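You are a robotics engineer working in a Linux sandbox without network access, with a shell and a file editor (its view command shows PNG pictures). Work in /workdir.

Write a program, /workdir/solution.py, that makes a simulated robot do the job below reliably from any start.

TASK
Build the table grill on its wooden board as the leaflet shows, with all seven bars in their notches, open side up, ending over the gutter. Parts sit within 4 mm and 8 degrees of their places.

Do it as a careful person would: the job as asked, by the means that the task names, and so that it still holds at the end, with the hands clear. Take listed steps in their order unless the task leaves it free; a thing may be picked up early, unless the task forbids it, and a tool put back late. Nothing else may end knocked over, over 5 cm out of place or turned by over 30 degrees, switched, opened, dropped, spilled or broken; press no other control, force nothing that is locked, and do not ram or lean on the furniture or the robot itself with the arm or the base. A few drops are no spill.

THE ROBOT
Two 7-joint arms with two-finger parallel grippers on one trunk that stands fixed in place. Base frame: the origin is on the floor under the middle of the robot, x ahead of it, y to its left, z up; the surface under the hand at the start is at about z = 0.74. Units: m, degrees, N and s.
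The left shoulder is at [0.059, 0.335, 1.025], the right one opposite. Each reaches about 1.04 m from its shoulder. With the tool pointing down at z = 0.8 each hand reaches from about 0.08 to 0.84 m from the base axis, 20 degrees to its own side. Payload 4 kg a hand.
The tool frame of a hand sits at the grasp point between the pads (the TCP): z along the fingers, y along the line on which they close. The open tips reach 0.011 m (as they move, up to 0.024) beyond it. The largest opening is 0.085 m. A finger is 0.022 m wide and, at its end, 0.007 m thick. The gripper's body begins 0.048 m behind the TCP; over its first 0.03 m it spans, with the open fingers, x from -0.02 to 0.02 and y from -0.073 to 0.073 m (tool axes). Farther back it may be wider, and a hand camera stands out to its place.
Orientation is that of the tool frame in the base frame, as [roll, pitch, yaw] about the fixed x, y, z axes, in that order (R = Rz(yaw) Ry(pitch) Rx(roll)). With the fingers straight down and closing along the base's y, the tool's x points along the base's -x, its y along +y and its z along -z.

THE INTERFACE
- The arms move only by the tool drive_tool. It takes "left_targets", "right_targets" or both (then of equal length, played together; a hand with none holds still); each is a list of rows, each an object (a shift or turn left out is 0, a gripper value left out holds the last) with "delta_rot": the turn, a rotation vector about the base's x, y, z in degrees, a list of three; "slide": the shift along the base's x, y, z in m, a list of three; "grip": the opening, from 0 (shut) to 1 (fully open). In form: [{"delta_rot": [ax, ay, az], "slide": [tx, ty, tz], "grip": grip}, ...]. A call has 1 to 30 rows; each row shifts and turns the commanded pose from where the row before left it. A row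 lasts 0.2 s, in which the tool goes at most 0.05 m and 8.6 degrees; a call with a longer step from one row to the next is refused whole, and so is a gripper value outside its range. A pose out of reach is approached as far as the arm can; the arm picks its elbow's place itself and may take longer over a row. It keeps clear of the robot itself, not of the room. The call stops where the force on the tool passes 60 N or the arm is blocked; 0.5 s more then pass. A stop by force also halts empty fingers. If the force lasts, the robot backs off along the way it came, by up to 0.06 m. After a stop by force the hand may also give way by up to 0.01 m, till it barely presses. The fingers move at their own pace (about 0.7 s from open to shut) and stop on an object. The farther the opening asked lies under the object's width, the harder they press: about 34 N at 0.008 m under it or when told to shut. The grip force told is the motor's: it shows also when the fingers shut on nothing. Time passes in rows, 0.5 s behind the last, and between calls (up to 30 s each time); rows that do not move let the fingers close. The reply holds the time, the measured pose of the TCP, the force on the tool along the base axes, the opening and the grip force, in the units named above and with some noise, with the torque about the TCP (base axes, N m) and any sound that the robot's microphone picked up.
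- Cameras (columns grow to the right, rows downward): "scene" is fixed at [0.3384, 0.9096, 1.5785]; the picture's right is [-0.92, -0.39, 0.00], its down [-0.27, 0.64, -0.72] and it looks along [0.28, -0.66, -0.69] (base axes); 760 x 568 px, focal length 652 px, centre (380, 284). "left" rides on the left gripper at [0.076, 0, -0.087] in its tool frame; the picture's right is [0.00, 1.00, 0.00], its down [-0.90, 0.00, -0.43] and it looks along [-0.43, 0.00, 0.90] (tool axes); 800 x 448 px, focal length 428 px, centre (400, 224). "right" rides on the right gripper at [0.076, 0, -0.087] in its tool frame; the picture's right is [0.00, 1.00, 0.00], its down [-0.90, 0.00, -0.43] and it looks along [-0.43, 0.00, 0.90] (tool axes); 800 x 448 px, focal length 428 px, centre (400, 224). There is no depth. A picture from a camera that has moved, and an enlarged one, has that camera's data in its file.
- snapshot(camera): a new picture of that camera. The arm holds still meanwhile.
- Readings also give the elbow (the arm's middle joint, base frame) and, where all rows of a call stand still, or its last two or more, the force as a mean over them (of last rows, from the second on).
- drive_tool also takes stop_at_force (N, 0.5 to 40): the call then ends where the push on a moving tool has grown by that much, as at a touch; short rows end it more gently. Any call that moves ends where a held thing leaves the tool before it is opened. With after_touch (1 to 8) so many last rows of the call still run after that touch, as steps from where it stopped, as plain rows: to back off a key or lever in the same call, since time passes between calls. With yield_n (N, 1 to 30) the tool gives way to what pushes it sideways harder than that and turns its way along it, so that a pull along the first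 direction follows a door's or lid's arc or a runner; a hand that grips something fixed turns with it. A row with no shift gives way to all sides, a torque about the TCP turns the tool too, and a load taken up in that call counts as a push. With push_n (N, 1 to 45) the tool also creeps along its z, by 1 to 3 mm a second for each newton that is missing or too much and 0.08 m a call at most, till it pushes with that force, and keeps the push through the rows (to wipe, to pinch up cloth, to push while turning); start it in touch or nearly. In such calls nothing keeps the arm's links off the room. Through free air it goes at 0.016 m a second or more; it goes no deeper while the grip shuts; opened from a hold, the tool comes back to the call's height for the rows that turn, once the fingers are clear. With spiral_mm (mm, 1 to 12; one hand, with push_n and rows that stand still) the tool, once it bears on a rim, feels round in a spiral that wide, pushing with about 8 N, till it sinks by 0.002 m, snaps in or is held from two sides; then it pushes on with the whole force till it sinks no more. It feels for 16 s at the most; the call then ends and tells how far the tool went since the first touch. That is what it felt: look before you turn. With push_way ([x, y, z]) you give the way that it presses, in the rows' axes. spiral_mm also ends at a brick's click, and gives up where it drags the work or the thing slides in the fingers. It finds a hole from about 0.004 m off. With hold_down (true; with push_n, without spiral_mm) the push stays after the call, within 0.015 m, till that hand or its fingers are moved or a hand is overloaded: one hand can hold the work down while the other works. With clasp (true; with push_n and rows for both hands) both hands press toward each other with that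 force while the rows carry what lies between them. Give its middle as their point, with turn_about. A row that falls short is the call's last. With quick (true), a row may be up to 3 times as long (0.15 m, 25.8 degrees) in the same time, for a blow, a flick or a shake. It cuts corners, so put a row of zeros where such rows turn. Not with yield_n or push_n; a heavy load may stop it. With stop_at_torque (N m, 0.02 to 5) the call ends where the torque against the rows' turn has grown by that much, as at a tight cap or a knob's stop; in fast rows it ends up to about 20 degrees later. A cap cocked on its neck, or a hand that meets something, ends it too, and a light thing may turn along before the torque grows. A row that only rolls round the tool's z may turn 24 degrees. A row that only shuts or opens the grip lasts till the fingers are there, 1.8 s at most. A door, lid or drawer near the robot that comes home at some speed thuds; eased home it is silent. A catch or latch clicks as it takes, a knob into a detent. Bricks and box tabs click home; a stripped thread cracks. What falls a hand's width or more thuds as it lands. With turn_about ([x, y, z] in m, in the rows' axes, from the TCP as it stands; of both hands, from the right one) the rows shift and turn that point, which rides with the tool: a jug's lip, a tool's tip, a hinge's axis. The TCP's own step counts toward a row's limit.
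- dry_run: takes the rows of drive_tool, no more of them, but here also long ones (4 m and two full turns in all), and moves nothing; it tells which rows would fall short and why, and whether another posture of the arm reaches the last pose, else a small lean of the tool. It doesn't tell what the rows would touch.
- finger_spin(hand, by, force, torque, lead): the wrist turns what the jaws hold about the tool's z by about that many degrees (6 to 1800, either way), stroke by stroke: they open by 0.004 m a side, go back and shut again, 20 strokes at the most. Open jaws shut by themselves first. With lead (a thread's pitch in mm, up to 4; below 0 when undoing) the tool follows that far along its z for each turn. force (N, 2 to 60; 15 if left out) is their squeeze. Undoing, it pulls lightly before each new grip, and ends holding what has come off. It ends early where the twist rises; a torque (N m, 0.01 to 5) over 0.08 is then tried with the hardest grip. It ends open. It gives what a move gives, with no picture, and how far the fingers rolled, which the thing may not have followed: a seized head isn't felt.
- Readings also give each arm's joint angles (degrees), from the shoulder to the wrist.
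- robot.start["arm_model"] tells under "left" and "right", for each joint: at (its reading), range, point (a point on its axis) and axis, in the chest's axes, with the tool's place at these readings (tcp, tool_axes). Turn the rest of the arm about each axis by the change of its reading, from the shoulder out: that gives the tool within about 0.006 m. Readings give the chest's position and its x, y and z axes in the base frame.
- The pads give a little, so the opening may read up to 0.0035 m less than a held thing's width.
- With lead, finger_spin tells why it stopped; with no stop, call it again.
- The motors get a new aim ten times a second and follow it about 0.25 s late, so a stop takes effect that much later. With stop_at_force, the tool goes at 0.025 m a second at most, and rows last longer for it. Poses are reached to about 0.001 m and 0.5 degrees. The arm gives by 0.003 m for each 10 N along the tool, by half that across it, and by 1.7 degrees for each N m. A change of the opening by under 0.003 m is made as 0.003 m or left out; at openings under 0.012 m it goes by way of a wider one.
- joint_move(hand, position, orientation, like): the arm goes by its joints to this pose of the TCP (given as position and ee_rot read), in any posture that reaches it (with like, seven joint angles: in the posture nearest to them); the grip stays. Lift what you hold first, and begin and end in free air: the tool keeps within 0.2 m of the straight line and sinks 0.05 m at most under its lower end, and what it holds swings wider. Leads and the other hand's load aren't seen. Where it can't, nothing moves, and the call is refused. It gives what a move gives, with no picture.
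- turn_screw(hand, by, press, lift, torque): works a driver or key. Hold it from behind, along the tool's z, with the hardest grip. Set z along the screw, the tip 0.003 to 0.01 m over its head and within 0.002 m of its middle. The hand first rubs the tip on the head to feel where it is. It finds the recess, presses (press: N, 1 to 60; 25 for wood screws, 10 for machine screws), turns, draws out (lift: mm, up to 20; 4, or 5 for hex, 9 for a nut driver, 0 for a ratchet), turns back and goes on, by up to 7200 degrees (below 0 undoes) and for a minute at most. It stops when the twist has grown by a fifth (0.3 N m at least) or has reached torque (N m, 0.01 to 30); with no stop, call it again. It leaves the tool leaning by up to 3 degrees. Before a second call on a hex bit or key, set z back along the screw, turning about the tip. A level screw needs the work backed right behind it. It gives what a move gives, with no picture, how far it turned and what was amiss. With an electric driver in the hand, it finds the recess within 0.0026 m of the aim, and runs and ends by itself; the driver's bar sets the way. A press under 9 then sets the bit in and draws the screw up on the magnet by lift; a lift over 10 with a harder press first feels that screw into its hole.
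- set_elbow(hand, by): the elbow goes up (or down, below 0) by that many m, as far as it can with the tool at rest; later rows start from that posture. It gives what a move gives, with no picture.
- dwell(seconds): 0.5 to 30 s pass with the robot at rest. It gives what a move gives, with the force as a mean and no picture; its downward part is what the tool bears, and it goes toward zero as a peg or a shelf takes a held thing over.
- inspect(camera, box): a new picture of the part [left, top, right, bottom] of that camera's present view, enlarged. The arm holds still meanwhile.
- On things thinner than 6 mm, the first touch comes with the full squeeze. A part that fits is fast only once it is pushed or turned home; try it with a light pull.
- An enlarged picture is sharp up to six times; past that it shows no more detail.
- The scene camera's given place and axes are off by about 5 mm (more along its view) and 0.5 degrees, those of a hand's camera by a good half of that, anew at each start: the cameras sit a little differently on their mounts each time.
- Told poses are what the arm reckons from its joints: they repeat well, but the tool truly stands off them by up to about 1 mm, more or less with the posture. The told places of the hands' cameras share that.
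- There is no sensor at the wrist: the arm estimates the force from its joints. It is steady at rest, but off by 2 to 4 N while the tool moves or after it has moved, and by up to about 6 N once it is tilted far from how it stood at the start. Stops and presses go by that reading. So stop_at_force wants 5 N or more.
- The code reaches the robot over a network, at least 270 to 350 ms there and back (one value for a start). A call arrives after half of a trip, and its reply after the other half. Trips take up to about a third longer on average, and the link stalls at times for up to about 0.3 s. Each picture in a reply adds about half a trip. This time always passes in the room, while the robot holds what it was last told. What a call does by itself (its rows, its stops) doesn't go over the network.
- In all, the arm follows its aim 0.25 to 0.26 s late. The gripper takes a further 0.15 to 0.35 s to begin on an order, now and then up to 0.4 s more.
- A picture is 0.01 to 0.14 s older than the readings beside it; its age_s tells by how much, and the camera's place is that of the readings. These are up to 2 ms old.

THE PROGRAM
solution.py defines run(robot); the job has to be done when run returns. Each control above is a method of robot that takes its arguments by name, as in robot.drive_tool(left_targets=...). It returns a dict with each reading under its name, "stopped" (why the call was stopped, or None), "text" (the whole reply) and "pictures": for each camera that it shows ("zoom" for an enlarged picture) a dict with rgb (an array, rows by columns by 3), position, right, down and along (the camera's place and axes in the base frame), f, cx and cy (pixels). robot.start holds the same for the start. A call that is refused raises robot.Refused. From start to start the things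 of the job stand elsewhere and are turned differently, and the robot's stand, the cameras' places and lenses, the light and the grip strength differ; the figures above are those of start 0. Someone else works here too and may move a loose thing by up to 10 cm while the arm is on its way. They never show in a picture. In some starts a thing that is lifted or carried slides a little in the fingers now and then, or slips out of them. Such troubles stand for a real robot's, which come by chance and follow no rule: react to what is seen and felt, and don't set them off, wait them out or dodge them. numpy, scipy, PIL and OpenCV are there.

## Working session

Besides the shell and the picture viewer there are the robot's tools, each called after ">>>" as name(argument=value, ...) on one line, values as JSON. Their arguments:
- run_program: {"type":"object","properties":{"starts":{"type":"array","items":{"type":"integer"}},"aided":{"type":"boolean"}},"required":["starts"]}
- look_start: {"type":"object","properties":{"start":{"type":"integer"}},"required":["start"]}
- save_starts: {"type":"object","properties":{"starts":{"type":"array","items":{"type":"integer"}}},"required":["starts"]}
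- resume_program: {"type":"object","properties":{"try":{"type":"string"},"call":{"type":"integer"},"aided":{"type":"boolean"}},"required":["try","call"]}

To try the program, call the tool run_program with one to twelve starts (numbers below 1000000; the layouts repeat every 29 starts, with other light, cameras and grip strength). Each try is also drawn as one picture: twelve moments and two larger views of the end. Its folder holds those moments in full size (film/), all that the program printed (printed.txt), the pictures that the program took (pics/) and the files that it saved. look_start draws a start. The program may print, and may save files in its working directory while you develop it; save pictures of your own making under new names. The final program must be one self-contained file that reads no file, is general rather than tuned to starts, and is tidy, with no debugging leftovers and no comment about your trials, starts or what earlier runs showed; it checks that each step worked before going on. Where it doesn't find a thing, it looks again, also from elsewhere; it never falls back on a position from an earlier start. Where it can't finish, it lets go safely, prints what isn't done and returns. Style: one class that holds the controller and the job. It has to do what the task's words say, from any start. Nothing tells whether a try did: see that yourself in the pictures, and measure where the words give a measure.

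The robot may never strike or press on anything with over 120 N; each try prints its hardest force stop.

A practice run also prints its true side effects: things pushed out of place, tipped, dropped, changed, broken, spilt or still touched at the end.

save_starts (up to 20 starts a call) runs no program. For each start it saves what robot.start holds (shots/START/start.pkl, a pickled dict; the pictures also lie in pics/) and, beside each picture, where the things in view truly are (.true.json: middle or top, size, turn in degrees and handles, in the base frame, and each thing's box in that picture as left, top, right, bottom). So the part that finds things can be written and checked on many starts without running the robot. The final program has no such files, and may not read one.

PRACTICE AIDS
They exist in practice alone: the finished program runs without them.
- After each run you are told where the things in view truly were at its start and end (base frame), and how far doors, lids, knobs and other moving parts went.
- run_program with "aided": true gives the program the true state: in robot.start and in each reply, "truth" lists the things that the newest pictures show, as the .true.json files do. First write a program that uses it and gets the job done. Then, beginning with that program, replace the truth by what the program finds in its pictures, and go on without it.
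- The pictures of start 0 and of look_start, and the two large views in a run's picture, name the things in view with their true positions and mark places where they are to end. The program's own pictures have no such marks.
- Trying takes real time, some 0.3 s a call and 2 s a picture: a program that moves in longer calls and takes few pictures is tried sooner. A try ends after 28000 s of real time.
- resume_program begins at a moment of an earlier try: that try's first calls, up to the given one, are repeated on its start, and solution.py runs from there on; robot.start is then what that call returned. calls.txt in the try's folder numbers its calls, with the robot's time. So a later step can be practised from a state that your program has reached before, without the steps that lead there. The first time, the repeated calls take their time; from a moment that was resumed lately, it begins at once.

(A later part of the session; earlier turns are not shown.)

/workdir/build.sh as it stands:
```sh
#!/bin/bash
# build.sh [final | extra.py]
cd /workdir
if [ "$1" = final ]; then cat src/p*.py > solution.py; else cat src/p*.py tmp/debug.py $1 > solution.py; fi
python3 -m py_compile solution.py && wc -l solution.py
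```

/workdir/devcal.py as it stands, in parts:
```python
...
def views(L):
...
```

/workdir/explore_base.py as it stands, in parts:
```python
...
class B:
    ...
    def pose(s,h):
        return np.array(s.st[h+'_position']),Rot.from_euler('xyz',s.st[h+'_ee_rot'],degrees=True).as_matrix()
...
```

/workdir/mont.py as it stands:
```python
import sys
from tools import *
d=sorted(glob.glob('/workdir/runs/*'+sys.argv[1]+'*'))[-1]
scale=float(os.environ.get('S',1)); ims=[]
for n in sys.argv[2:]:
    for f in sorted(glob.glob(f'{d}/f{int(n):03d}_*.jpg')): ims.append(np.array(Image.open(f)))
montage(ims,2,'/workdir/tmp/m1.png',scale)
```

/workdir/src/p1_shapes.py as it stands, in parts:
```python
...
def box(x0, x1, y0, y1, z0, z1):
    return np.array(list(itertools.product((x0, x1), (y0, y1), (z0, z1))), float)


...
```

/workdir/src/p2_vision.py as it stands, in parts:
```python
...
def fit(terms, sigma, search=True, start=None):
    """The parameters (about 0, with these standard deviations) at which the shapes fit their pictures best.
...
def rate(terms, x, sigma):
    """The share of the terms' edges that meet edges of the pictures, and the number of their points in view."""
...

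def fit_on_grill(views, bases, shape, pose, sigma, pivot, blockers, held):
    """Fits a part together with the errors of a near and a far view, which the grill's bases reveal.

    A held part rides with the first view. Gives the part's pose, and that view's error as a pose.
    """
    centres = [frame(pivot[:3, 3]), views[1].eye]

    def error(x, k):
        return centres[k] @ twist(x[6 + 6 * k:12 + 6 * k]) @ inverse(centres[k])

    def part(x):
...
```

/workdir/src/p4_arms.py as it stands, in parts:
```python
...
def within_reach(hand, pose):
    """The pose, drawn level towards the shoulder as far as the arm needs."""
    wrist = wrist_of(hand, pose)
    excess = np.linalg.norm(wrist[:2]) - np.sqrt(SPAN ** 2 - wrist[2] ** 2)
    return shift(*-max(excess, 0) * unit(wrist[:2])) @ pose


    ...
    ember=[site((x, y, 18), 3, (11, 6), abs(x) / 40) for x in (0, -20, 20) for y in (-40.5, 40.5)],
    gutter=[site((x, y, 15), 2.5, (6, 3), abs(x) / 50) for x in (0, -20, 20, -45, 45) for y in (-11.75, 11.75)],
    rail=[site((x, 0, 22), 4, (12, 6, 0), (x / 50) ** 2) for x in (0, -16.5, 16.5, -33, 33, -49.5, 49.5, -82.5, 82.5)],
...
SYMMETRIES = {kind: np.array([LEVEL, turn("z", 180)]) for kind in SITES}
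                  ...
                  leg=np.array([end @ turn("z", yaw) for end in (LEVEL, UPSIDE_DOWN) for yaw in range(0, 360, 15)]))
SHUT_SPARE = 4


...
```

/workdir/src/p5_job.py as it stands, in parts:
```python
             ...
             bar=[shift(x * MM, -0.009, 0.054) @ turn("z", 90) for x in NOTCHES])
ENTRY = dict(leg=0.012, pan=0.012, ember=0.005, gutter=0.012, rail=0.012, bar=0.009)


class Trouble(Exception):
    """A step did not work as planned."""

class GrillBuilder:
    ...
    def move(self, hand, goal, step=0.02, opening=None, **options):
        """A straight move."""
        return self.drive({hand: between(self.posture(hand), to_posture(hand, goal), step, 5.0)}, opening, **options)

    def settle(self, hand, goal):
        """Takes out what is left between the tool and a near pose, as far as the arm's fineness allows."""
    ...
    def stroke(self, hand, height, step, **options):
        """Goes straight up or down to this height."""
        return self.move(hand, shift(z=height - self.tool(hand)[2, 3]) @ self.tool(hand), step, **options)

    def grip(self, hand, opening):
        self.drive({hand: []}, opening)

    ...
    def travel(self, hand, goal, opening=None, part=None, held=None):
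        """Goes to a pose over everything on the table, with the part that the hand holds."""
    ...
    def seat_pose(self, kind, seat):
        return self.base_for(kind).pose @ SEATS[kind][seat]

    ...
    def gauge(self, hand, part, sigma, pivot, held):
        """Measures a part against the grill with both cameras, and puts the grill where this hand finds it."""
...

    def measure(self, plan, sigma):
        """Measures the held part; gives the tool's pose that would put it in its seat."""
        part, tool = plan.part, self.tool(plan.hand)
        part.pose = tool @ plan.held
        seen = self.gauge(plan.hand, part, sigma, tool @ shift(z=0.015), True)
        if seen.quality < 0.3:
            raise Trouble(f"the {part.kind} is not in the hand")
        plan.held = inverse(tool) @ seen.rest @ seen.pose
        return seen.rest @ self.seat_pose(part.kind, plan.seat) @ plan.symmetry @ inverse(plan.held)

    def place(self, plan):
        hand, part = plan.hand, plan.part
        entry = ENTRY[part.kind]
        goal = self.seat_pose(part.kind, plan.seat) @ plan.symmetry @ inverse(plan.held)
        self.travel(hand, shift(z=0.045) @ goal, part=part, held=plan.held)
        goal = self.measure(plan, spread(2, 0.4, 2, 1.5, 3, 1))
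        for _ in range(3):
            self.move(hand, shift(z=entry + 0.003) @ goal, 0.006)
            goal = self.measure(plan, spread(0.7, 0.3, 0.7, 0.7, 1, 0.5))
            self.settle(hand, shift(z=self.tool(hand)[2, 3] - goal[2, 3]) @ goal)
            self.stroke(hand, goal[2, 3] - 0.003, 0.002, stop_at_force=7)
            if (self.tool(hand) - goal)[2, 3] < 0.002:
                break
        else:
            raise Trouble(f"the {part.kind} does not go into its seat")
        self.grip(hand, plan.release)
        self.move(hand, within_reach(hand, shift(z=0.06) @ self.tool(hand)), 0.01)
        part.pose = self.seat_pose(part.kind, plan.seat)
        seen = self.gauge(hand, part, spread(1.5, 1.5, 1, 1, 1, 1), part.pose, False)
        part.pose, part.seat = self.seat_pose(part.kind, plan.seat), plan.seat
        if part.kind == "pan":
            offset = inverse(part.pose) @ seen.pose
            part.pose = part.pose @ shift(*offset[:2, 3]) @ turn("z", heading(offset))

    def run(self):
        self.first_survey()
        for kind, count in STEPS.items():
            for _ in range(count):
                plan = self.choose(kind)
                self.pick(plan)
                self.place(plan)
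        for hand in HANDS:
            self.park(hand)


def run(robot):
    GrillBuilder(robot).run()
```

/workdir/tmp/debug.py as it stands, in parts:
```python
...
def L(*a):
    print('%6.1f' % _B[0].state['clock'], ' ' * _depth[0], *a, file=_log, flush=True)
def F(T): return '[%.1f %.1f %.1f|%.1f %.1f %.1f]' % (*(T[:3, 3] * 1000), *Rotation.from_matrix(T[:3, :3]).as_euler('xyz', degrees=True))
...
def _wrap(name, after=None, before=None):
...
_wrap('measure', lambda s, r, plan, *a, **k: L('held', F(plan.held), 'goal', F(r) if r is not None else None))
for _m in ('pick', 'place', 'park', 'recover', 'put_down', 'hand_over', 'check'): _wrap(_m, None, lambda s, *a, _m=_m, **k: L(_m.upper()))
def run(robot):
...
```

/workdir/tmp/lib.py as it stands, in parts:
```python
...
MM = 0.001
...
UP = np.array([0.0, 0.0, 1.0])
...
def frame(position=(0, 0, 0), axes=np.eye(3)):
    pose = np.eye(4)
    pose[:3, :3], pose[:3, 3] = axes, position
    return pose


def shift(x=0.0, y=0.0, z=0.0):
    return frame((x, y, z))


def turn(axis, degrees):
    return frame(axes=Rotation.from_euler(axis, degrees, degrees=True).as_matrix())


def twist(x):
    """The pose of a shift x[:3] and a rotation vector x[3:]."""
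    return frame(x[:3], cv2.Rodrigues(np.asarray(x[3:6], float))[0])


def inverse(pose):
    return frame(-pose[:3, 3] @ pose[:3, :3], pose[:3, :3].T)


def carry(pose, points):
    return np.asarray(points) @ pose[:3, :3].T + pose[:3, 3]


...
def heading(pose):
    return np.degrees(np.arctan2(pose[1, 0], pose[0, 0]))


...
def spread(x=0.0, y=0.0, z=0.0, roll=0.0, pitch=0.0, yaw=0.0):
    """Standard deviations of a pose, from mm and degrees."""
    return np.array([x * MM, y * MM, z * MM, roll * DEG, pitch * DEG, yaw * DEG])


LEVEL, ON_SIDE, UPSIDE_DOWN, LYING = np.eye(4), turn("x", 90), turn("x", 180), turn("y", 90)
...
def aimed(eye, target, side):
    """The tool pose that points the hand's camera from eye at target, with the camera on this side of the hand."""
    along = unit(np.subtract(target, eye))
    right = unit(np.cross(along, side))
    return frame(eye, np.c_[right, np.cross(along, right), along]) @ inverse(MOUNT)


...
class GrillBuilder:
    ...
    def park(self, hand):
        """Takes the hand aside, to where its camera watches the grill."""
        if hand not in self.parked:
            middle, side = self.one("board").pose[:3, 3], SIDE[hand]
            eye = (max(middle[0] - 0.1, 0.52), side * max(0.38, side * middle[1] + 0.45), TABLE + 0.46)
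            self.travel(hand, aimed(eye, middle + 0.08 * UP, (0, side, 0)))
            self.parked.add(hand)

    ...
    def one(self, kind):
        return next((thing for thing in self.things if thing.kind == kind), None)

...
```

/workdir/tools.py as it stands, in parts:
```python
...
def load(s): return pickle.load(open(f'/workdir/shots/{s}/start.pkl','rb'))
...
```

View /workdir/start0/pics/000_scene.png

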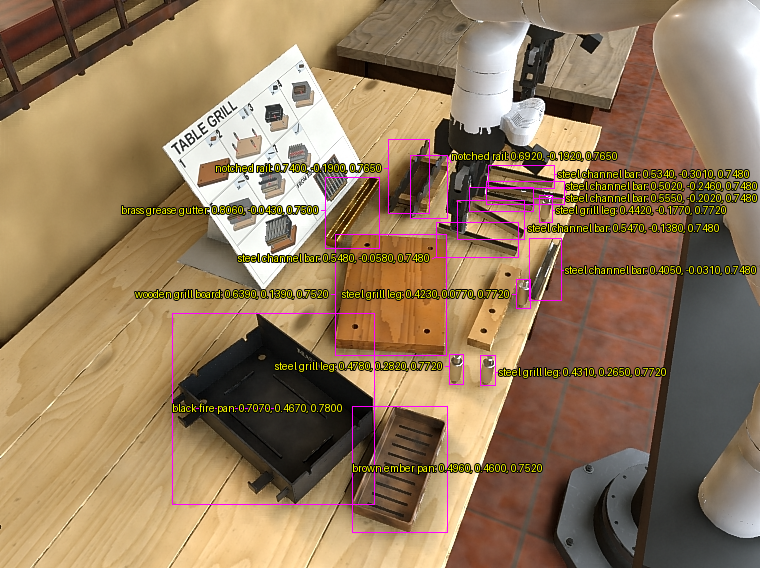

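```bash
cd /workdir; python3 - <<'EOF'
import re
p='src/p2_vision.py'; s=open(p).read()
i=s.index('\n\ndef fit_on_grill')
s=s[:i].rstrip('\n')+'''


def fit_on_grill(views, bases, shape, pose, sigmas, pivot, blockers, held):
    """Fits a part together with the errors of a near and a far view, which the grill's bases reveal.

    A held part rides with the first view. Of the ever wider sigmas, a wider one counts only if it fits clearly
    better. Gives the part's pose, and the first view's error as a pose.
    """
    centres = [frame(pivot[:3, 3]), views[1].eye]

    def error(x, k):
        return centres[k] @ twist(x[6 + 6 * k:12 + 6 * k]) @ inverse(centres[k])

    def part(x):
        return (error(x, 0) if held else LEVEL) @ pivot @ twist(x[:6]) @ inverse(pivot) @ pose

    def seen(x, k):
        return inverse(error(x, k) @ views[k].eye)

    errors = np.r_[np.zeros(6), spread(1.3, 1.3, 0.8, 0.25, 0.25, 0.3), spread(1.5, 1.5, 1.5, 0.35, 0.35, 0.35), 1.5 * MM]
    near, far = (errors * (np.arange(19) // 6 == k) for k in (1, 2))
    grill = [[(view, base, lambda x, k=k, place=place: seen(x, k) @ place,
               [(shape, pose)] + [other for other in blockers if other[1] is not place]) for base, place in bases]
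             for k, view in enumerate(views)]
    own = [(view, shape, lambda x, k=k: shift(z=k * x[18]) @ seen(x, k) @ part(x), blockers) for k, view in enumerate(views)]
    start, best = fit(grill[1], far, True, fit(grill[0], near)), None
    sigmas = [np.r_[sigma, np.zeros(13)] for sigma in sigmas]
    for sigma in sigmas:
        x = fit(grill[0] + grill[1] + own, sigma + errors, False, fit(own, sigma, True, start))
        quality, count = rate(own, x, sigmas[0])
        if best is None or quality > best.quality + 0.04:
            best = SimpleNamespace(pose=part(x), quality=quality, count=count, step=x, error=error(x, 0),
                                   far_error=error(x, 1), base_quality=rate(grill[1], x, far)[0])
    return best
'''
open(p,'w').write(s)

p='src/p4_arms.py'; s=open(p).read()
s=s.replace("2.5, (6, 3), abs(x) / 50)","2.5, (9, 6, 3), abs(x) / 50)").replace("SHUT_SPARE = 4\n","")
open(p,'w').write(s)

p='src/p5_job.py'; s=open(p).read()
i=s.index('    def measure(self'); j=s.index('    def run(self)')
s=s[:i]+'''    def measure(self, plan, sigma):
        """Measures the held part; gives the tool's pose that would put it in its seat."""
        part, tool = plan.part, self.tool(plan.hand)
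        part.pose = tool @ plan.held
        seen = self.gauge(plan.hand, part, [sigma, spread(5, 0.4, 5, 1.5, 8, 1)], tool @ shift(z=0.015), True)
        if seen.quality < 0.3:
            raise Trouble(f"the {part.kind} is not in the hand")
        plan.held, part.pose = inverse(tool) @ seen.rest @ seen.pose, seen.pose
        return seen.rest @ self.seat_pose(part.kind, plan.seat) @ plan.symmetry @ inverse(plan.held)

    def misfit(self, part, seat):
        """How far a part's farthest end is from its place in this seat: sideways and in height."""
        ends = ENDS[part.kind]
        gaps = min((carry(part.pose, ends) - carry(self.seat_pose(part.kind, seat) @ symmetry, ends)
                    for symmetry in SYMMETRIES[part.kind]), key=np.linalg.norm)
        return np.linalg.norm(gaps[:, :2], axis=1).max(), np.abs(gaps[:, 2]).max()

    def place(self, plan):
        hand, part = plan.hand, plan.part
        entry = ENTRY[part.kind]
        goal = self.seat_pose(part.kind, plan.seat) @ plan.symmetry @ inverse(plan.held)
        self.travel(hand, shift(z=0.045) @ goal, part=part, held=plan.held)
        goal = self.measure(plan, spread(2, 0.4, 2, 1.5, 3, 1))
        for x, y in ((0, 0), (0, 0), (1, 0), (-1, 0), (0, 1), (0, -1)):
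            self.move(hand, shift(z=entry + 0.003) @ goal, 0.006)
            goal = shift(1.5 * MM * x, 1.5 * MM * y) @ self.measure(plan, spread(1, 0.3, 0.7, 1, 0.7, 0.5))
            self.settle(hand, shift(z=self.tool(hand)[2, 3] - goal[2, 3]) @ goal)
            self.stroke(hand, goal[2, 3] - 0.003, 0.002, stop_at_force=7)
            goal = self.measure(plan, spread(1, 0.3, 1, 1, 1, 0.5))
            if self.misfit(part, plan.seat)[1] < 0.003:
                break
        else:
            raise Trouble(f"the {part.kind} does not go into its seat")
        self.grip(hand, plan.release)
        self.move(hand, within_reach(hand, shift(z=0.06) @ self.tool(hand)), 0.01)
        part.pose = self.seat_pose(part.kind, plan.seat)
        part.pose = self.gauge(hand, part, [spread(1.5, 1.5, 1, 1, 1, 1)], part.pose, False).pose
        self.misfit(part, plan.seat)
        offset = inverse(self.seat_pose(part.kind, plan.seat)) @ part.pose
        part.pose, part.seat = self.seat_pose(part.kind, plan.seat), plan.seat
        if part.kind == "pan":
            part.pose = part.pose @ shift(*offset[:2, 3]) @ turn("z", heading(offset))

'''+s[j:]
s=s.replace('''rail=0.012, bar=0.009)
''','''rail=0.012, bar=0.009)
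ENDS = dict(leg=box(0, 0, 0, 0, -32, 0), pan=box(-105, 105, -60, 60, 0, 0), ember=box(-85, 85, -42, 42, 0, 0),
            gutter=box(-111, 111, -13, 13, 0, 0), rail=box(-123, 123, 0, 0, 8, 8), bar=box(-60, 60, -4, 4, 0, 0))
ENDS = {kind: points * MM for kind, points in ENDS.items()}
''')
open(p,'w').write(s)
p='tmp/debug.py'; s=open(p).read()
s=s.replace("for _m in ('pick', 'place'","_wrap('misfit', lambda s, r, part, seat: L('MISFIT', part.kind, np.round(np.array(r) * 1000, 1), F(inverse(s.seat_pose(part.kind, seat)) @ part.pose)))\nfor _m in ('pick', 'place'")
open(p,'w').write(s)
EOF
./build.sh
```

```text
1257 solution.py
```

>>> run_program(starts=[13])

```text
start 13: the program ran to its end; ended at 775 s after 396 calls; force stops 0; side effects: none; picture: runs/011_start13/film.png
truly, at the start (base frame, m): wooden grill board middle [0.547, 0.068, 0.752], turned -94.0 degrees; steel grill leg middle [0.366, 0.174, 0.772], turned -96.0 degrees; steel grill leg middle [0.417, 0.2, 0.772], turned 120.0 degrees; steel grill leg middle [0.358, 0.063, 0.772], turned 139.0 degrees; steel grill leg middle [0.357, 0.114, 0.772], turned -18.0 degrees; black fire pan middle [0.663, 0.388, 0.78], turned -82.0 degrees; brown ember pan middle [0.431, 0.363, 0.752], turned -78.0 degrees; brass grease gutter middle [0.7, 0.062, 0.75], turned 91.0 degrees; notched rail middle [0.679, -0.263, 0.765], turned -82.0 degrees; notched rail middle [0.726, -0.256, 0.765], turned -82.0 degrees; steel channel bar middle [0.478, -0.132, 0.748], turned -89.0 degrees; steel channel bar middle [0.447, -0.171, 0.748], turned -90.0 degrees; steel channel bar middle [0.532, -0.256, 0.748], turned -92.0 degrees; steel channel bar middle [0.366, -0.057, 0.748], turned -1.0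 degrees; steel channel bar middle [0.444, -0.298, 0.748], turned -88.0 degrees; steel channel bar middle [0.456, -0.337, 0.748], turned -91.0 degrees
truly, at the end (base frame, m): wooden grill board middle [0.547, 0.068, 0.752], turned -94.0 degrees; steel grill leg middle [0.614, 0.168, 0.784], turned -84.0 degrees; steel grill leg middle [0.494, 0.176, 0.784], turned 25.0 degrees; steel grill leg middle [0.48, -0.034, 0.784], turned 166.0 degrees; steel grill leg middle [0.6, -0.041, 0.784], turned 173.0 degrees; black fire pan middle [0.531, 0.067, 0.844], turned -94.0 degrees; brown ember pan middle [0.548, 0.068, 0.819], turned 86.0 degrees; brass grease gutter middle [0.454, 0.068, 0.846], turned 86.0 degrees; notched rail middle [0.596, 0.063, 0.851], turned -94.0 degrees; notched rail middle [0.499, 0.069, 0.851], turned -94.0 degrees; steel channel bar middle [0.542, 0.133, 0.868], turned -94.0 degrees; steel channel bar middle [0.541, 0.1, 0.868], turned -94.0 degrees; steel channel bar middle [0.538, 0.066, 0.868], turned -94.0 degrees; steel channel bar middle [0.545, 0.166, 0.868], turned 86.0 degrees; steel channel bar middle [0.535, 0.034, 0.868], turned -94.0 degrees; steel channel bar middle [0.534, 0.001, 0.868], turned -94.0 degrees
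end 774.4 seated 16
```

View /workdir/runs/011_start13/film.png

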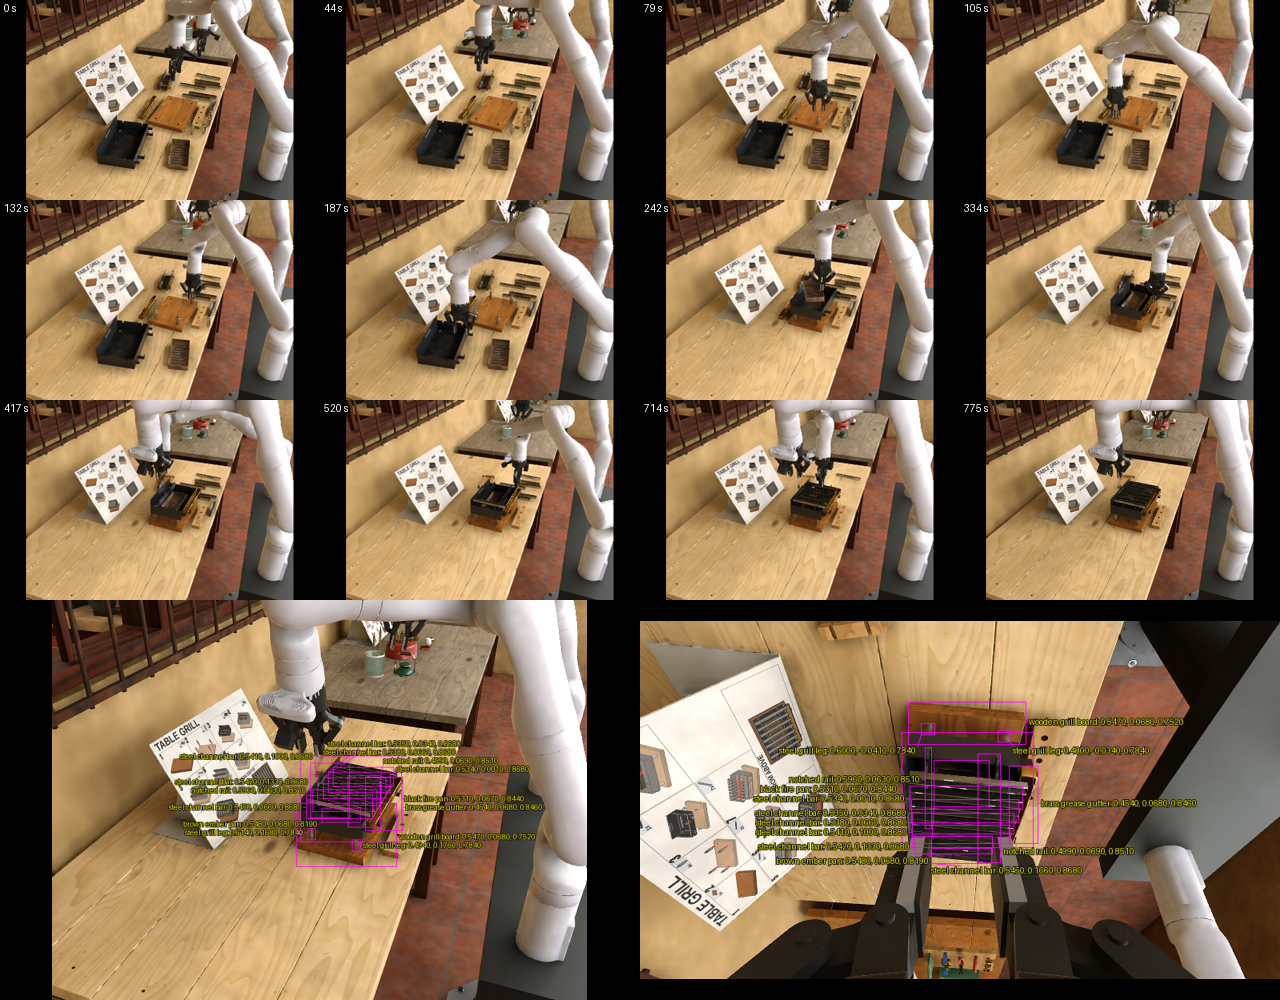

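```bash
cd /workdir; grep -E "PLAN|MISFIT|TROUBLE" runs/011_start13/log.txt | cut -c1-150; grep -E "fit#" runs/011_start13/log.txt | awk '{printf "%s %s %s %s %s; ", $2,$3,($4=="q"?"hover":$4),($4=="q"?$5:$6),($4=="q"?"":$10)}'
```

```text
  22.6  PLAN leg left cost 0.1 seat 0 open 39 31 part [417.1 199.9 772.0|0.0 0.0 0.2] pick [418.7 200.8 790.2|180.0 10.0 30.2] held [1.4 0.0 18.3|180.
  73.0   MISFIT leg [0.7 0.4] [0.1 0.7 0.4|0.3 0.3 -150.3]
  78.9   MISFIT leg [0.9 0.1] [0.2 0.6 0.1|0.6 -0.1 -0.0]
  78.9  PLAN leg left cost 0.1 seat 1 open 39 31 part [365.8 173.9 772.0|0.0 0.0 0.1] pick [366.3 172.1 790.2|180.0 10.0 -74.9] held [1.4 0.0 18.3|180
 105.1   MISFIT leg [0.8 0. ] [-0.6 0.1 -0.0|-0.1 -0.2 -149.8]
 111.3   MISFIT leg [0.2 0.1] [-0.2 -0.0 -0.1|0.1 -0.3 -0.0]
 111.3  PLAN leg left cost 0.1 seat 2 open 39 31 part [357.3 63.2 772.0|0.0 0.0 -0.2] pick [357.3 63.2 790.4|-180.0 0.0 -90.2] held [0.0 0.0 18.4|180.
 136.5   MISFIT leg [0.4 0.4] [0.4 0.2 0.4|-0.2 -0.0 -149.6]
 142.3   MISFIT leg [0.7 0.5] [0.5 0.1 0.5|0.2 -0.3 0.0]
 142.3  PLAN leg left cost 0.1 seat 3 open 39 31 part [356.4 114.5 772.0|0.0 0.0 0.1] pick [358.0 115.4 790.2|180.0 10.0 30.1] held [1.4 0.0 18.3|180.
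 175.2   MISFIT leg [1. 0.] [0.8 0.4 0.0|-0.0 0.3 134.8]
 180.7   MISFIT leg [1.1 0.7] [1.0 0.4 0.7|-0.0 0.0 -0.0]
 180.7  PLAN pan left cost 0.0 seat 0 open 23 15 part [678.5 390.6 740.0|0.0 0.0 -81.6] pick [600.8 379.2 782.3|180.0 0.0 -81.6] held [0.0 -78.5 42.3|
 209.8   MISFIT pan [1.1 0.4] [-1.0 -0.3 0.2|-0.1 -0.0 -0.0]
 215.7   MISFIT pan [0.6 0.6] [-0.6 0.2 -0.3|0.1 -0.1 0.0]
 215.7  PLAN ember left cost 1.0 seat 0 open 23 15 part [430.5 362.9 740.0|0.0 0.0 101.7] pick [470.2 371.1 776.3|180.0 0.0 101.7] held [0.0 -40.5 36.
 253.4   MISFIT ember [0.5 0.3] [0.4 0.1 -0.2|-0.2 -0.0 -179.9]
 260.6   MISFIT ember [0.9 0.3] [0.5 0.5 0.2|0.1 0.1 0.1]
 260.6  PLAN gutter left cost 1.3 seat 0 open 15.5 14.5 part [699.0 60.9 740.0|0.0 0.0 91.1] pick [687.2 60.6 776.3|180.0 0.0 -88.9] held [0.0 -11.8 3
 293.1   MISFIT gutter [5.6 5.5] [-5.3 -1.8 -4.7|-0.2 0.4 0.1]
 303.4   MISFIT gutter [1.  5.2] [-0.8 -0.6 0.8|-0.6 -2.2 0.1]
 313.1   MISFIT gutter [3.9 3.8] [-0.2 2.4 3.3|-0.3 -0.2 -0.8]
 323.3   MISFIT gutter [3.2 8. ] [0.6 -2.1 6.7|-0.5 0.7 0.5]
 332.7   MISFIT gutter [3.8 1.2] [-1.7 3.2 1.1|0.1 0.0 0.1]
 338.7   MISFIT gutter [1.2 3.2] [0.6 0.0 -0.2|0.2 -1.5 -0.5]
 338.7  PLAN rail right cost 3.0 seat 0 open 24 8 part [678.6 -263.3 748.0|0.0 0.0 98.6] pick [681.0 -279.7 794.4|180.0 0.0 98.6] held [16.5 0.0 46.4|
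 390.8   MISFIT rail [0.3 3.8] [-0.4 -0.2 2.6|-0.9 0.6 -0.0]
 401.4   MISFIT rail [0.4 1. ] [0.2 -0.3 0.9|-0.7 0.0 0.1]
 407.7   MISFIT rail [0.4 1.1] [-0.1 -0.3 0.8|-0.5 -0.1 0.1]
 407.7  PLAN rail right cost 0.4 seat 1 open 24 16 part [726.0 -256.1 748.0|0.0 0.0 98.5] pick [726.3 -258.3 782.2|-180.0 -10.0 98.5] held [-3.8 0.0 3
 444.5   MISFIT rail [0.8 2.3] [0.1 0.7 2.1|-0.1 0.1 0.1]
 450.7   MISFIT rail [1.1 1.8] [-0.7 0.6 1.8|-0.8 0.0 0.0]
 450.7  PLAN bar left cost 0.2 seat 0 open 36 28 part [366.1 -56.7 740.0|0.0 0.0 88.5] pick [365.8 -68.7 770.0|180.0 0.0 -91.5] held [-12.0 0.0 30.0|1
 499.7   MISFIT bar [0.3 1.3] [-0.2 -0.2 1.3|-0.1 -0.1 179.9]
 506.1   MISFIT bar [0.4 1.1] [-0.3 -0.2 0.6|0.1 0.4 -0.1]
 506.1  PLAN bar left cost 2.8 seat 1 open 29 23 part [477.3 -132.2 740.0|0.0 0.0 1.1] pick [477.3 -132.2 776.0|180.0 0.0 1.1] held [0.0 0.0 36.0|180.
 542.8   MISFIT bar [0.6 2. ] [-0.1 -0.5 1.3|0.5 0.6 -0.1]
 549.7   MISFIT bar [0.9 2.1] [-0.6 -0.4 1.2|0.1 0.8 -0.2]
 549.7  PLAN bar right cost 2.1 seat 2 open 36 23 part [446.9 -171.4 740.0|0.0 0.0 -0.1] pick [446.9 -171.4 776.0|180.0 0.0 -0.1] held [0.0 0.0 36.0|1
 595.0   MISFIT bar [1.5 2.7] [0.5 1.2 2.6|-0.1 0.0 -179.9]
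 601.7   MISFIT bar [0.5 1. ] [0.3 0.3 0.1|-0.0 0.9 -0.1]
 601.7  PLAN bar right cost 2.1 seat 3 open 36 23 part [531.4 -256.6 740.0|0.0 0.0 177.7] pick [543.4 -257.0 776.0|180.0 0.0 -2.3] held [-12.0 0.0 36.
 637.0   MISFIT bar [0.5 2.1] [-0.5 0.1 1.7|0.4 -0.3 179.9]
 643.4   MISFIT bar [0.8 1.1] [-0.5 -0.5 1.0|-0.2 0.1 -0.1]
 643.4  PLAN bar right cost 2.5 seat 4 open 29 23 part [443.7 -297.7 740.0|0.0 0.0 2.2] pick [455.7 -297.2 776.0|180.0 0.0 2.2] held [-12.0 -0.0 36.0|
 680.8   MISFIT bar [0.9 1.4] [-0.6 0.5 1.1|0.3 0.3 -0.2]
 687.2   MISFIT bar [0.8 0.3] [-0.6 -0.5 -0.0|0.1 0.3 -0.0]
 687.2  PLAN bar right cost 1.9 seat 5 open 36 23 part [455.4 -336.8 740.0|0.0 0.0 -0.6] pick [455.4 -336.8 776.0|180.0 0.0 -0.6] held [0.0 0.0 36.0|1
 719.3   MISFIT bar [0.5 1.8] [-0.3 0.0 1.3|0.1 0.5 -0.3]
 726.0   MISFIT bar [0.7 1.3] [-0.4 -0.4 0.9|0.0 0.4 -0.2]
 726.0  PLAN bar right cost 1.8 seat 6 open 36 23 part [466.0 -419.2 740.0|0.0 0.0 174.3] pick [466.0 -419.2 776.0|180.0 0.0 -5.7] held [0.0 0.0 36.0|
 761.1   MISFIT bar [0.6 2.7] [-0.2 -0.5 2.6|-0.5 0.1 0.0]
 767.1   MISFIT bar [1.  2.6] [-0.0 -0.9 2.0|-0.3 0.5 0.1]
fit#1 leg hover 0.64 ; fit#2 leg held 0.69 0.90; fit#3 leg held 0.62 0.90; fit#4 leg held 0.57 0.90; fit#5 leg free 0.61 0.89; fit#6 leg hover 0.65 ; fit#7 leg held 0.71 0.88; fit#8 leg held 0.57 0.87; fit#9 leg held 0.45 0.88; fit#10 leg free 0.61 0.88; fit#11 leg hover 0.61 ; fit#12 leg held 0.67 0.90; fit#13 leg held 0.68 0.84; fit#14 leg held 0.46 0.82; fit#15 leg free 0.57 0.86; fit#16 leg hover 0.63 ; fit#17 leg held 0.70 0.82; fit#18 leg held 0.65 0.78; fit#19 leg held 0.57 0.76; fit#20 leg free 0.59 0.81; fit#21 pan hover 0.52 ; fit#22 pan held 0.58 0.80; fit#23 pan held 0.53 0.74; fit#24 pan held 0.50 0.76; fit#25 pan free 0.53 0.76; fit#26 ember hover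 0.59 ; fit#27 ember held 0.83 0.56; fit#28 ember held 0.80 0.51; fit#29 ember held 0.81 0.51; fit#30 ember free 0.76 0.53; fit#31 gutter hover 0.81 ; fit#32 gutter held 0.74 0.54; fit#33 gutter held 0.72 0.49; fit#34 gutter held 0.79 0.54; fit#35 gutter held 0.74 0.52; fit#36 gutter held 0.78 0.49; fit#37 gutter held 0.67 0.50; fit#38 gutter held 0.66 0.50; fit#39 gutter held 0.76 0.53; fit#40 gutter held 0.74 0.51; fit#41 gutter held 0.75 0.54; fit#42 gutter held 0.43 0.50; fit#43 gutter free 0.74 0.53; fit#44 rail hover 0.80 ; fit#45 rail held 0.51 0.44; fit#46 rail held 0.61 0.49; fit#47 rail held 0.65 0.50; fit#48 rail held 0.67 0.50; fit#49 rail held 0.67 0.49; fit#50 rail free 0.67 0.50; fit#51 rail hover 0.75 ; fit#52 rail held 0.40 0.50; fit#53 rail held 0.62 0.52; fit#54 rail held 0.58 0.56; fit#55 rail free 0.53 0.53; fit#56 bar hover 0.78 ; fit#57 bar held 0.81 0.55; fit#58 bar held 0.73 0.52; fit#59 bar held 0.70 0.51; fit#60 bar free 0.72 0.52; fit#61 bar hover 0.69 ; fit#62 bar held 0.79 0.51; fit#63 bar held 0.72 0.51; fit#64 bar held 0.67 0.51; fit#65 bar free 0.70 0.50; fit#66 bar hover 0.81 ; fit#67 bar held 0.67 0.54; fit#68 bar held 0.52 0.53; fit#69 bar held 0.64 0.55; fit#70 bar free 0.69 0.56; fit#71 bar hover 0.81 ; fit#72 bar held 0.78 0.55; fit#73 bar held 0.52 0.51; fit#74 bar held 0.69 0.57; fit#75 bar free 0.71 0.54; fit#76 bar hover 0.77 ; fit#77 bar held 0.77 0.54; fit#78 bar held 0.55 0.55; fit#79 bar held 0.77 0.57; fit#80 bar free 0.80 0.56; fit#81 bar hover 0.77 ; fit#82 bar held 0.84 0.57; fit#83 bar held 0.61 0.53; fit#84 bar held 0.67 0.57; fit#85 bar free 0.80 0.55; fit#86 bar hover 0.76 ; fit#87 bar held 0.85 0.57; fit#88 bar held 0.63 0.57; fit#89 bar held 0.84 0.57; fit#90 bar free 0.87 0.57; 
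```

```bash
cd /workdir; awk '$1>270 && $1<339' runs/011_start13/log.txt | grep -vE "^ *[0-9.]+ +held" | cut -c1-200 | sed 's/own.*//' ; ./py mont.py 011_ 33 34 43
```

```text
 272.3   drive l [688.6 62.0 774.7|179.5 0.0 -88.6] n9 err (0.4 1.5 -1.6|-0.0 0.5 0.3) w 16.0 F [ 3.8 -0.7  3.9] 10  q [ 18  68 -16  41  16  72  59]  
 273.6   drive l [688.2 61.5 775.4|-179.8 -0.1 -88.6] n1 err (-0.4 1.0 -0.9|-0.1 -0.2 0.0) w 16.0 F [4.4 0.2 1.5]    
 274.8   drive l [688.5 60.7 775.6|-179.7 -0.2 -88.6] n1 err (0.3 0.2 -0.7|-0.1 -0.1 0.0) w 16.0 F [4.  0.1 1.5]    
 276.5   drive l [688.4 60.2 777.0|-179.6 -0.1 -88.7]  w 2.9 F [4.6 0.4 4.5]    
 278.4   drive l [687.4 59.1 806.1|-179.4 0.0 -88.7] n4 err (-1.0 -1.1 -0.9|0.1 -0.2 0.0) w 2.9 F [ 3.5 -0.4 -0.4]    
 278.4  PLACE
 282.8   drive l [439.7 75.2 910.4|-179.7 0.0 -93.5] n16 err (-1.0 0.2 0.1|-0.0 -0.3 -0.0) w 2.9 F [ 0.9 -0.4  0.8]  q [ 19  30 -21  96  13  56  48]  
 282.8    fit#32 gutter held q 0.74 n 649 base 0.54 (-0.5 0.2 -0.5|0.1 -1.1 0.1) 
 287.1   drive l [441.9 73.9 879.4|179.7 -1.3 -93.6] n6 err (0.7 -0.4 -0.3|-0.2 0.1 -0.1) w 2.9 F [ 2.3 -2.1  1.8]    
 287.1    fit#33 gutter held q 0.72 n 503 base 0.49 (-0.4 0.1 0.1|-0.2 -0.2 -0.1) 
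 290.4   drive l [439.6 74.0 879.4|-179.8 -1.1 -93.6] n1 err (0.2 0.1 0.0|0.2 -0.1 0.0) w 2.9 F [ 0.6 -1.2  0. ]    
 293.1   drive l [439.9 73.4 867.9|-179.7 -0.8 -93.7] n9 err (0.3 -0.6 6.0|0.3 -0.1 -0.1) w 2.9 F [0.5 0.3 1.2] 7 STOP stopped in row 8 q [ 20  33 -21  99  14  49  47]  
 293.1    fit#34 gutter held q 0.79 n 489 base 0.54 (-5.9 0.1 7.3|-0.2 0.0 0.1) 
 293.1   MISFIT gutter [5.6 5.5] [-5.3 -1.8 -4.7|-0.2 0.4 0.1]
 297.1   drive l [441.1 68.1 887.8|-179.5 -1.3 -93.7] n4 err (-0.0 -0.2 0.2|-0.1 0.0 0.1) w 2.9 F [-0.1 -1.   0.4]    
 297.1    fit#35 gutter held q 0.74 n 519 base 0.52 (-0.7 0.1 -0.2|-0.0 0.1 -0.1) 
 300.4   drive l [440.8 69.1 887.7|-179.6 -1.3 -93.7] n1 err (-0.3 -0.0 -0.1|0.0 0.1 -0.0) w 2.9 F [ 1.  -0.8 -1.2]    
 303.4   drive l [440.9 69.2 873.0|-179.5 -1.5 -93.7] n10 err (0.1 0.1 4.3|-0.2 -0.1 0.0) w 2.9 F [ 0.5 -0.9  1.8] 7 STOP stopped in row 1 q [ 19  33 -21  99  14  50  48]  
 303.4    fit#36 gutter held q 0.78 n 488 base 0.49 (-5.3 0.1 -0.7|-0.7 1.8 -0.2) 
 303.4   MISFIT gutter [1.  5.2] [-0.8 -0.6 0.8|-0.6 -2.2 0.1]
 307.0   drive l [440.8 66.7 886.6|-179.0 0.8 -93.7] n3 err (-0.1 -0.1 0.0|0.1 0.1 0.1) w 2.9 F [ 1.  -0.2  0.3]    
 307.0    fit#37 gutter held q 0.67 n 518 base 0.50 (1.1 -0.1 0.1|0.0 -0.8 0.3) 
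 310.3   drive l [441.8 65.8 886.4|-179.2 -0.6 -93.8] n1 err (-0.5 0.3 -0.2|-0.1 0.3 -0.1) w 3.2 F [-0.9 -1.4 -0.2]    
 313.1   drive l [442.1 66.1 873.2|-179.0 -0.9 -93.7] n9 err (0.3 0.3 4.6|-0.3 -0.2 0.1) w 2.9 F [ 0.6 -0.9  2.8] 7 STOP stopped in row 9 q [ 21  33 -21  99  14  50  46]  
 313.1    fit#38 gutter held q 0.66 n 552 base 0.50 (0.4 0.2 -0.5|-0.3 -0.4 0.5) 
 313.1   MISFIT gutter [3.9 3.8] [-0.2 2.4 3.3|-0.3 -0.2 -0.8]
 316.5   drive l [439.8 65.1 885.3|-178.7 -0.3 -93.2] n2 err (0.2 -0.7 0.5|0.4 0.0 -0.3) w 2.9 F [ 1.2 -0.6 -0.2]    
 316.5    fit#39 gutter held q 0.76 n 530 base 0.53 (1.4 -0.2 1.0|0.4 2.3 -0.6) 
 319.8   drive l [440.1 66.5 884.5|-178.5 1.6 -93.2] n1 err (0.3 0.4 -0.8|-0.0 -0.3 -0.0) w 2.9 F [ 1.3 -0.9 -0.3]    
 321.2   drive l [439.9 65.9 885.1|-179.5 1.6 -93.3] n1 err (-0.2 -0.6 -0.2|0.1 0.4 -0.1) w 2.9 F [ 0.  -0.5 -1.1]    
 323.3   drive l [439.7 66.1 878.9|-179.4 1.8 -93.3] n9 err (-0.2 0.2 9.9|0.2 -0.1 -0.0) w 2.9 F [2.5 0.  2. ] 7 STOP stopped in row 6 q [ 23  33 -20  97  16  54  44]  
 323.3    fit#40 gutter held q 0.74 n 494 base 0.51 (0.3 -0.0 0.2|-0.1 -0.5 -0.1) 
 323.3   MISFIT gutter [3.2 8. ] [0.6 -2.1 6.7|-0.5 0.7 0.5]
 326.7   drive l [441.0 67.1 887.2|-179.0 0.7 -93.3] n2 err (-0.4 -0.1 -0.1|-0.4 0.1 0.5) w 2.9 F [-0.8 -1.3 -1.1]    
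 326.7    fit#41 gutter held q 0.75 n 522 base 0.54 (-0.2 0.0 -0.2|-0.2 -0.0 -0.1) 
 329.8   drive l [441.4 68.2 886.9|-178.8 1.4 -94.1] n1 err (0.4 0.1 -0.3|0.3 -0.2 -0.3) w 2.9 F [-1.   0.2 -0.4]    
 332.7   drive l [441.5 68.3 872.8|-178.7 1.1 -94.0] n9 err (0.1 0.1 3.6|-0.3 -0.1 0.1) w 2.9 F [ 0.2 -0.3  2.1] 7 STOP stopped in row 1 q [ 22  33 -20  98  16  51  45]  
 332.7    fit#42 gutter held q 0.43 n 484 base 0.50 (-0.2 -0.1 -0.5|0.1 -0.0 -0.2) 
 332.7   MISFIT gutter [3.8 1.2] [-1.7 3.2 1.1|0.1 0.0 0.1]
 336.2   drive l [441.5 68.4 872.8|-178.7 1.1 -94.0]  w 14.7 F [ 0.3 -0.1  1.7]    
 338.7   drive l [441.8 68.4 933.0|-178.7 1.1 -94.0] n7 err (0.3 0.0 0.2|0.0 0.0 -0.0) w 14.7 F [-1.5 -1.4 -0.1]    
 338.7   fit#43 gutter free q 0.74 n 643 base 0.53 (0.6 0.0 -0.2|0.2 -1.5 -0.4) 
 338.7   MISFIT gutter [1.2 3.2] [0.6 0.0 -0.2|0.2 -1.5 -0.5]
 338.7  PLAN rail right cost 3.0 seat 0 open 24 8 part [678.6 -263.3 748.0|0.0 0.0 98.6] pick [681.0 -279.7 794.4|180.0 0.0 98.6] held [16.5 0.0 46.4|180.0 0.0 180.0] cpu 3.7
 338.7  PICK
 338.7   PARK
```

View /workdir/tmp/m1.png

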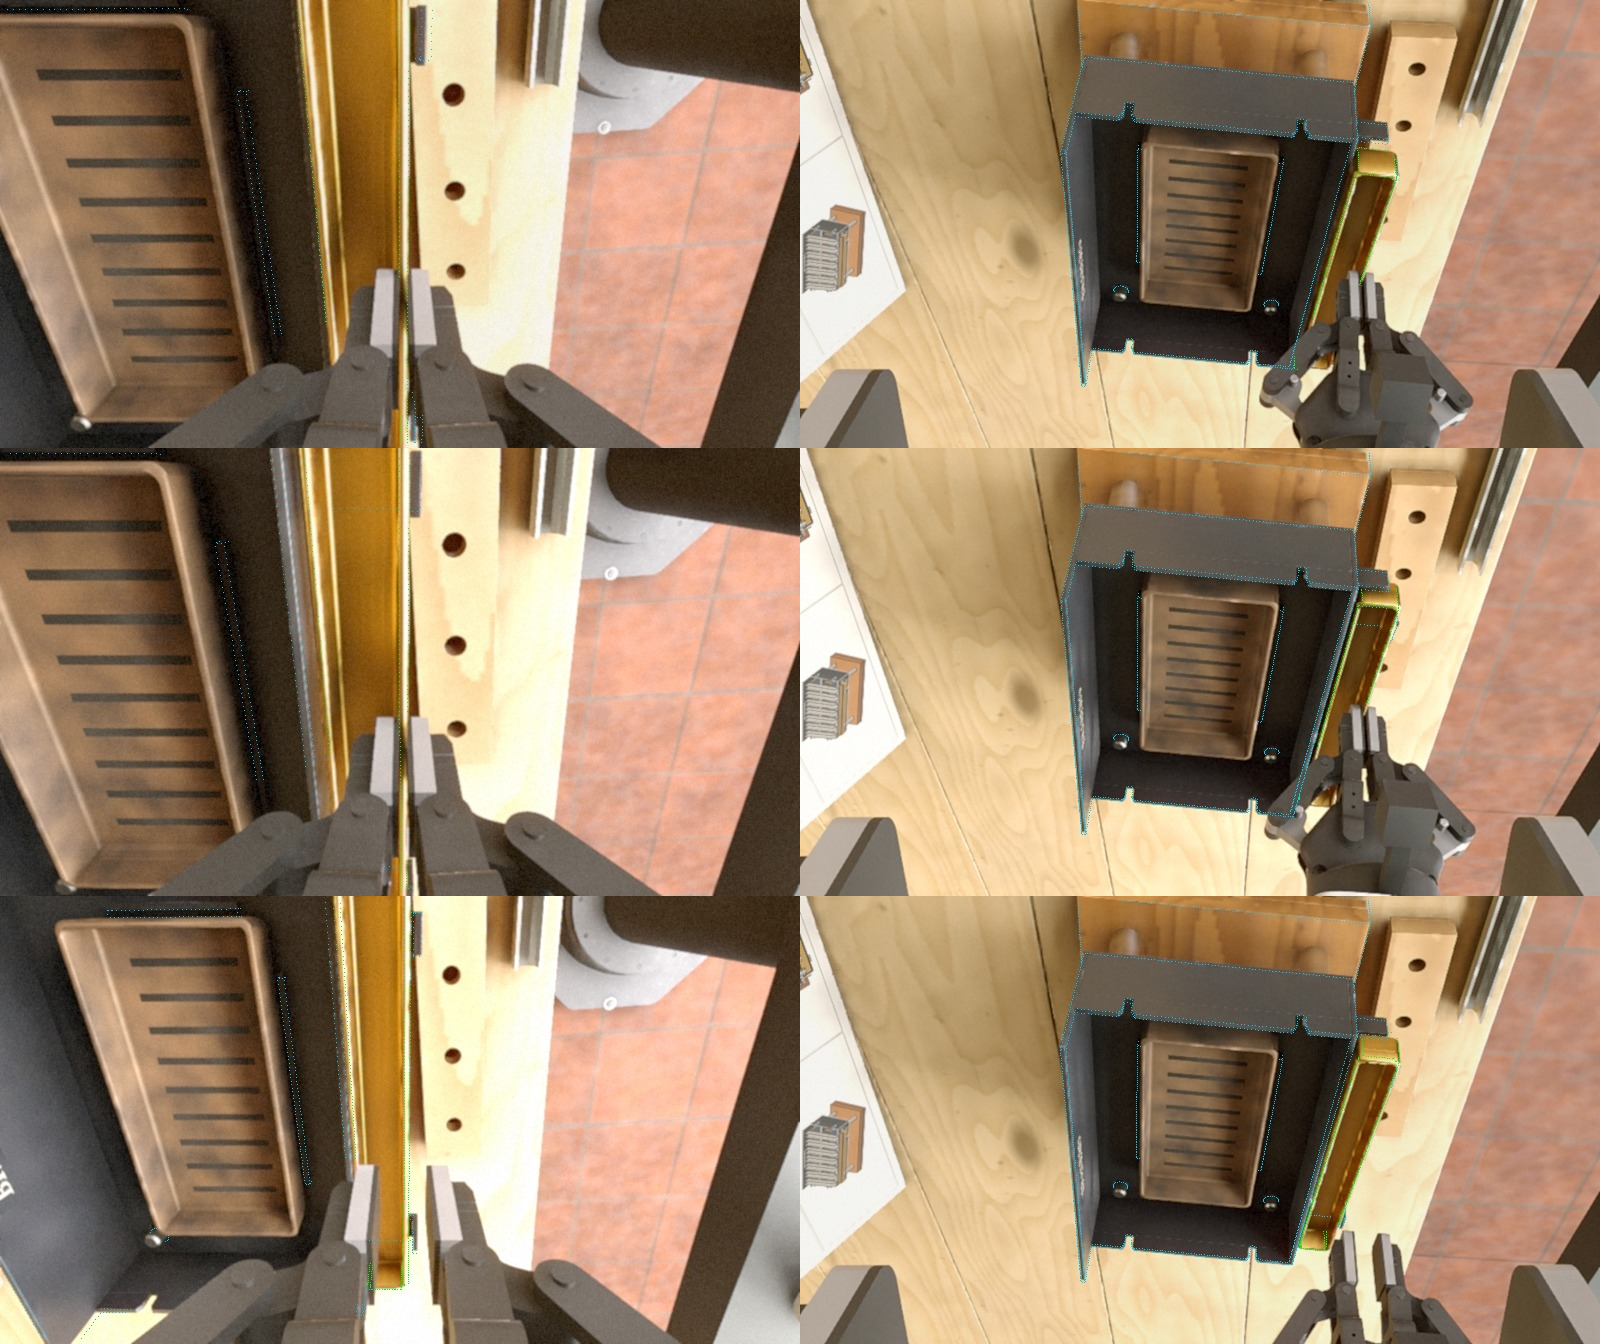

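```bash
cd /workdir; grep -nE " (28[7-9]|29[0-7])\.[0-9] s" runs/011_start13/calls.txt
cat > tmp/e1.py <<'EOF'
def TEST(b):
    W = pickle.load(open('/workdir/runs/011_start13/world.pkl', 'rb')); b.mounts = W['mounts']; b.things = [t for t in W['things'] if t.kind in ('board', 'pan', 'ember')]
    out = []
    def shot(hand, tag):
        r = b.robot.snapshot(camera=hand); p = r['pictures'][hand]
        out.append(dict(rgb=p['rgb'], f=p['f'], cx=p['cx'], cy=p['cy'], eye=b.tool(hand) @ b.mounts[hand], tag=tag))
        print(tag, [(t['name'][:14], t['centre'], t['yaw'], t.get('foot_top_z')) for t in r.get('truth', []) if 'gutter' in t['name'] or (tag == 'held' and 'fire' in t['name'])])
    shot('right', 'held')
    b.grip('left', 14); shot('right', 'released')
    b.stroke('left', 0.98, 0.01); shot('right', 'lifted')
    b.park('left')
    P = b.one('pan').pose
    for eye, target, side in (((0.2, -0.17, 0.13), (0.1, -0.095, 0.03), (0, 0, 1)), ((0.11, -0.2, 0.15), (0.1, -0.095, 0.03), (0, 1, 0)), ((0.1, -0.1, 0.21), (0.1, -0.095, 0.03), (0, 1, 0))):
        goal = aimed(carry(P, eye), carry(P, target), P[:3, :3] @ side if side[2] == 0 else -UP * -1)
        try:
            b.travel('right', goal, 85)
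        except Trouble as e: print(e)
        shot('right', 'close')
    pickle.dump(out, open('views.pkl', 'wb'))
EOF
./build.sh tmp/e1.py
```

```text
151:151 287.1 s drive_tool
152:152 287.5 s snapshot
153:153 288.2 s inspect
154:154 290.4 s drive_tool
155:155 293.1 s drive_tool
156:156 293.4 s snapshot
157:157 294.3 s inspect
158:158 297.1 s drive_tool
159:159 297.4 s snapshot
1276 solution.py
```

```bash
cd /workdir; cat > tmp/e1.py <<'EOF'
def TEST(b):
    W = pickle.load(open('/workdir/runs/011_start13/world.pkl', 'rb')); b.mounts = W['mounts']; b.things = [t for t in W['things'] if t.kind in ('board', 'pan', 'ember')]
    out = []
    def shot(hand, tag):
        r = b.robot.inspect(camera=hand, box=[200, 112, 600, 336]); p = r['pictures']['zoom']
        out.append(dict(rgb=p['rgb'], f=p['f'], cx=p['cx'], cy=p['cy'], eye=b.tool(hand) @ b.mounts[hand], tag=tag))
        r = b.robot.snapshot(camera=hand)
        print(tag, [(t['name'][:14], t['centre'], t['yaw'], t.get('foot_top_z')) for t in r.get('truth', []) if 'gutter' in t['name'] or (tag == 'held' and 'fire' in t['name'])])
    shot('right', 'held')
    b.grip('left', 14); shot('right', 'released')
    b.stroke('left', 0.98, 0.01); shot('right', 'lifted')
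    b.park('left')
    P = b.one('pan').pose
    for eye, target in (((0.2, -0.19, 0.19), (0.1, -0.095, 0.03)), ((0.26, -0.095, 0.17), (0.1, -0.095, 0.03)), ((0.1, -0.2, 0.2), (0.1, -0.095, 0.03))):
        eye, target = carry(P, eye), carry(P, target)
        goal = aimed(eye, target, (eye - target) * (1, 1, 0))
        try:
            b.travel('right', goal, 85)
        except Trouble as e: print(e)
        shot('right', 'close')
    pickle.dump(out, open('views.pkl', 'wb'))
EOF
./build.sh tmp/e1.py
```

```text
1278 solution.py
```

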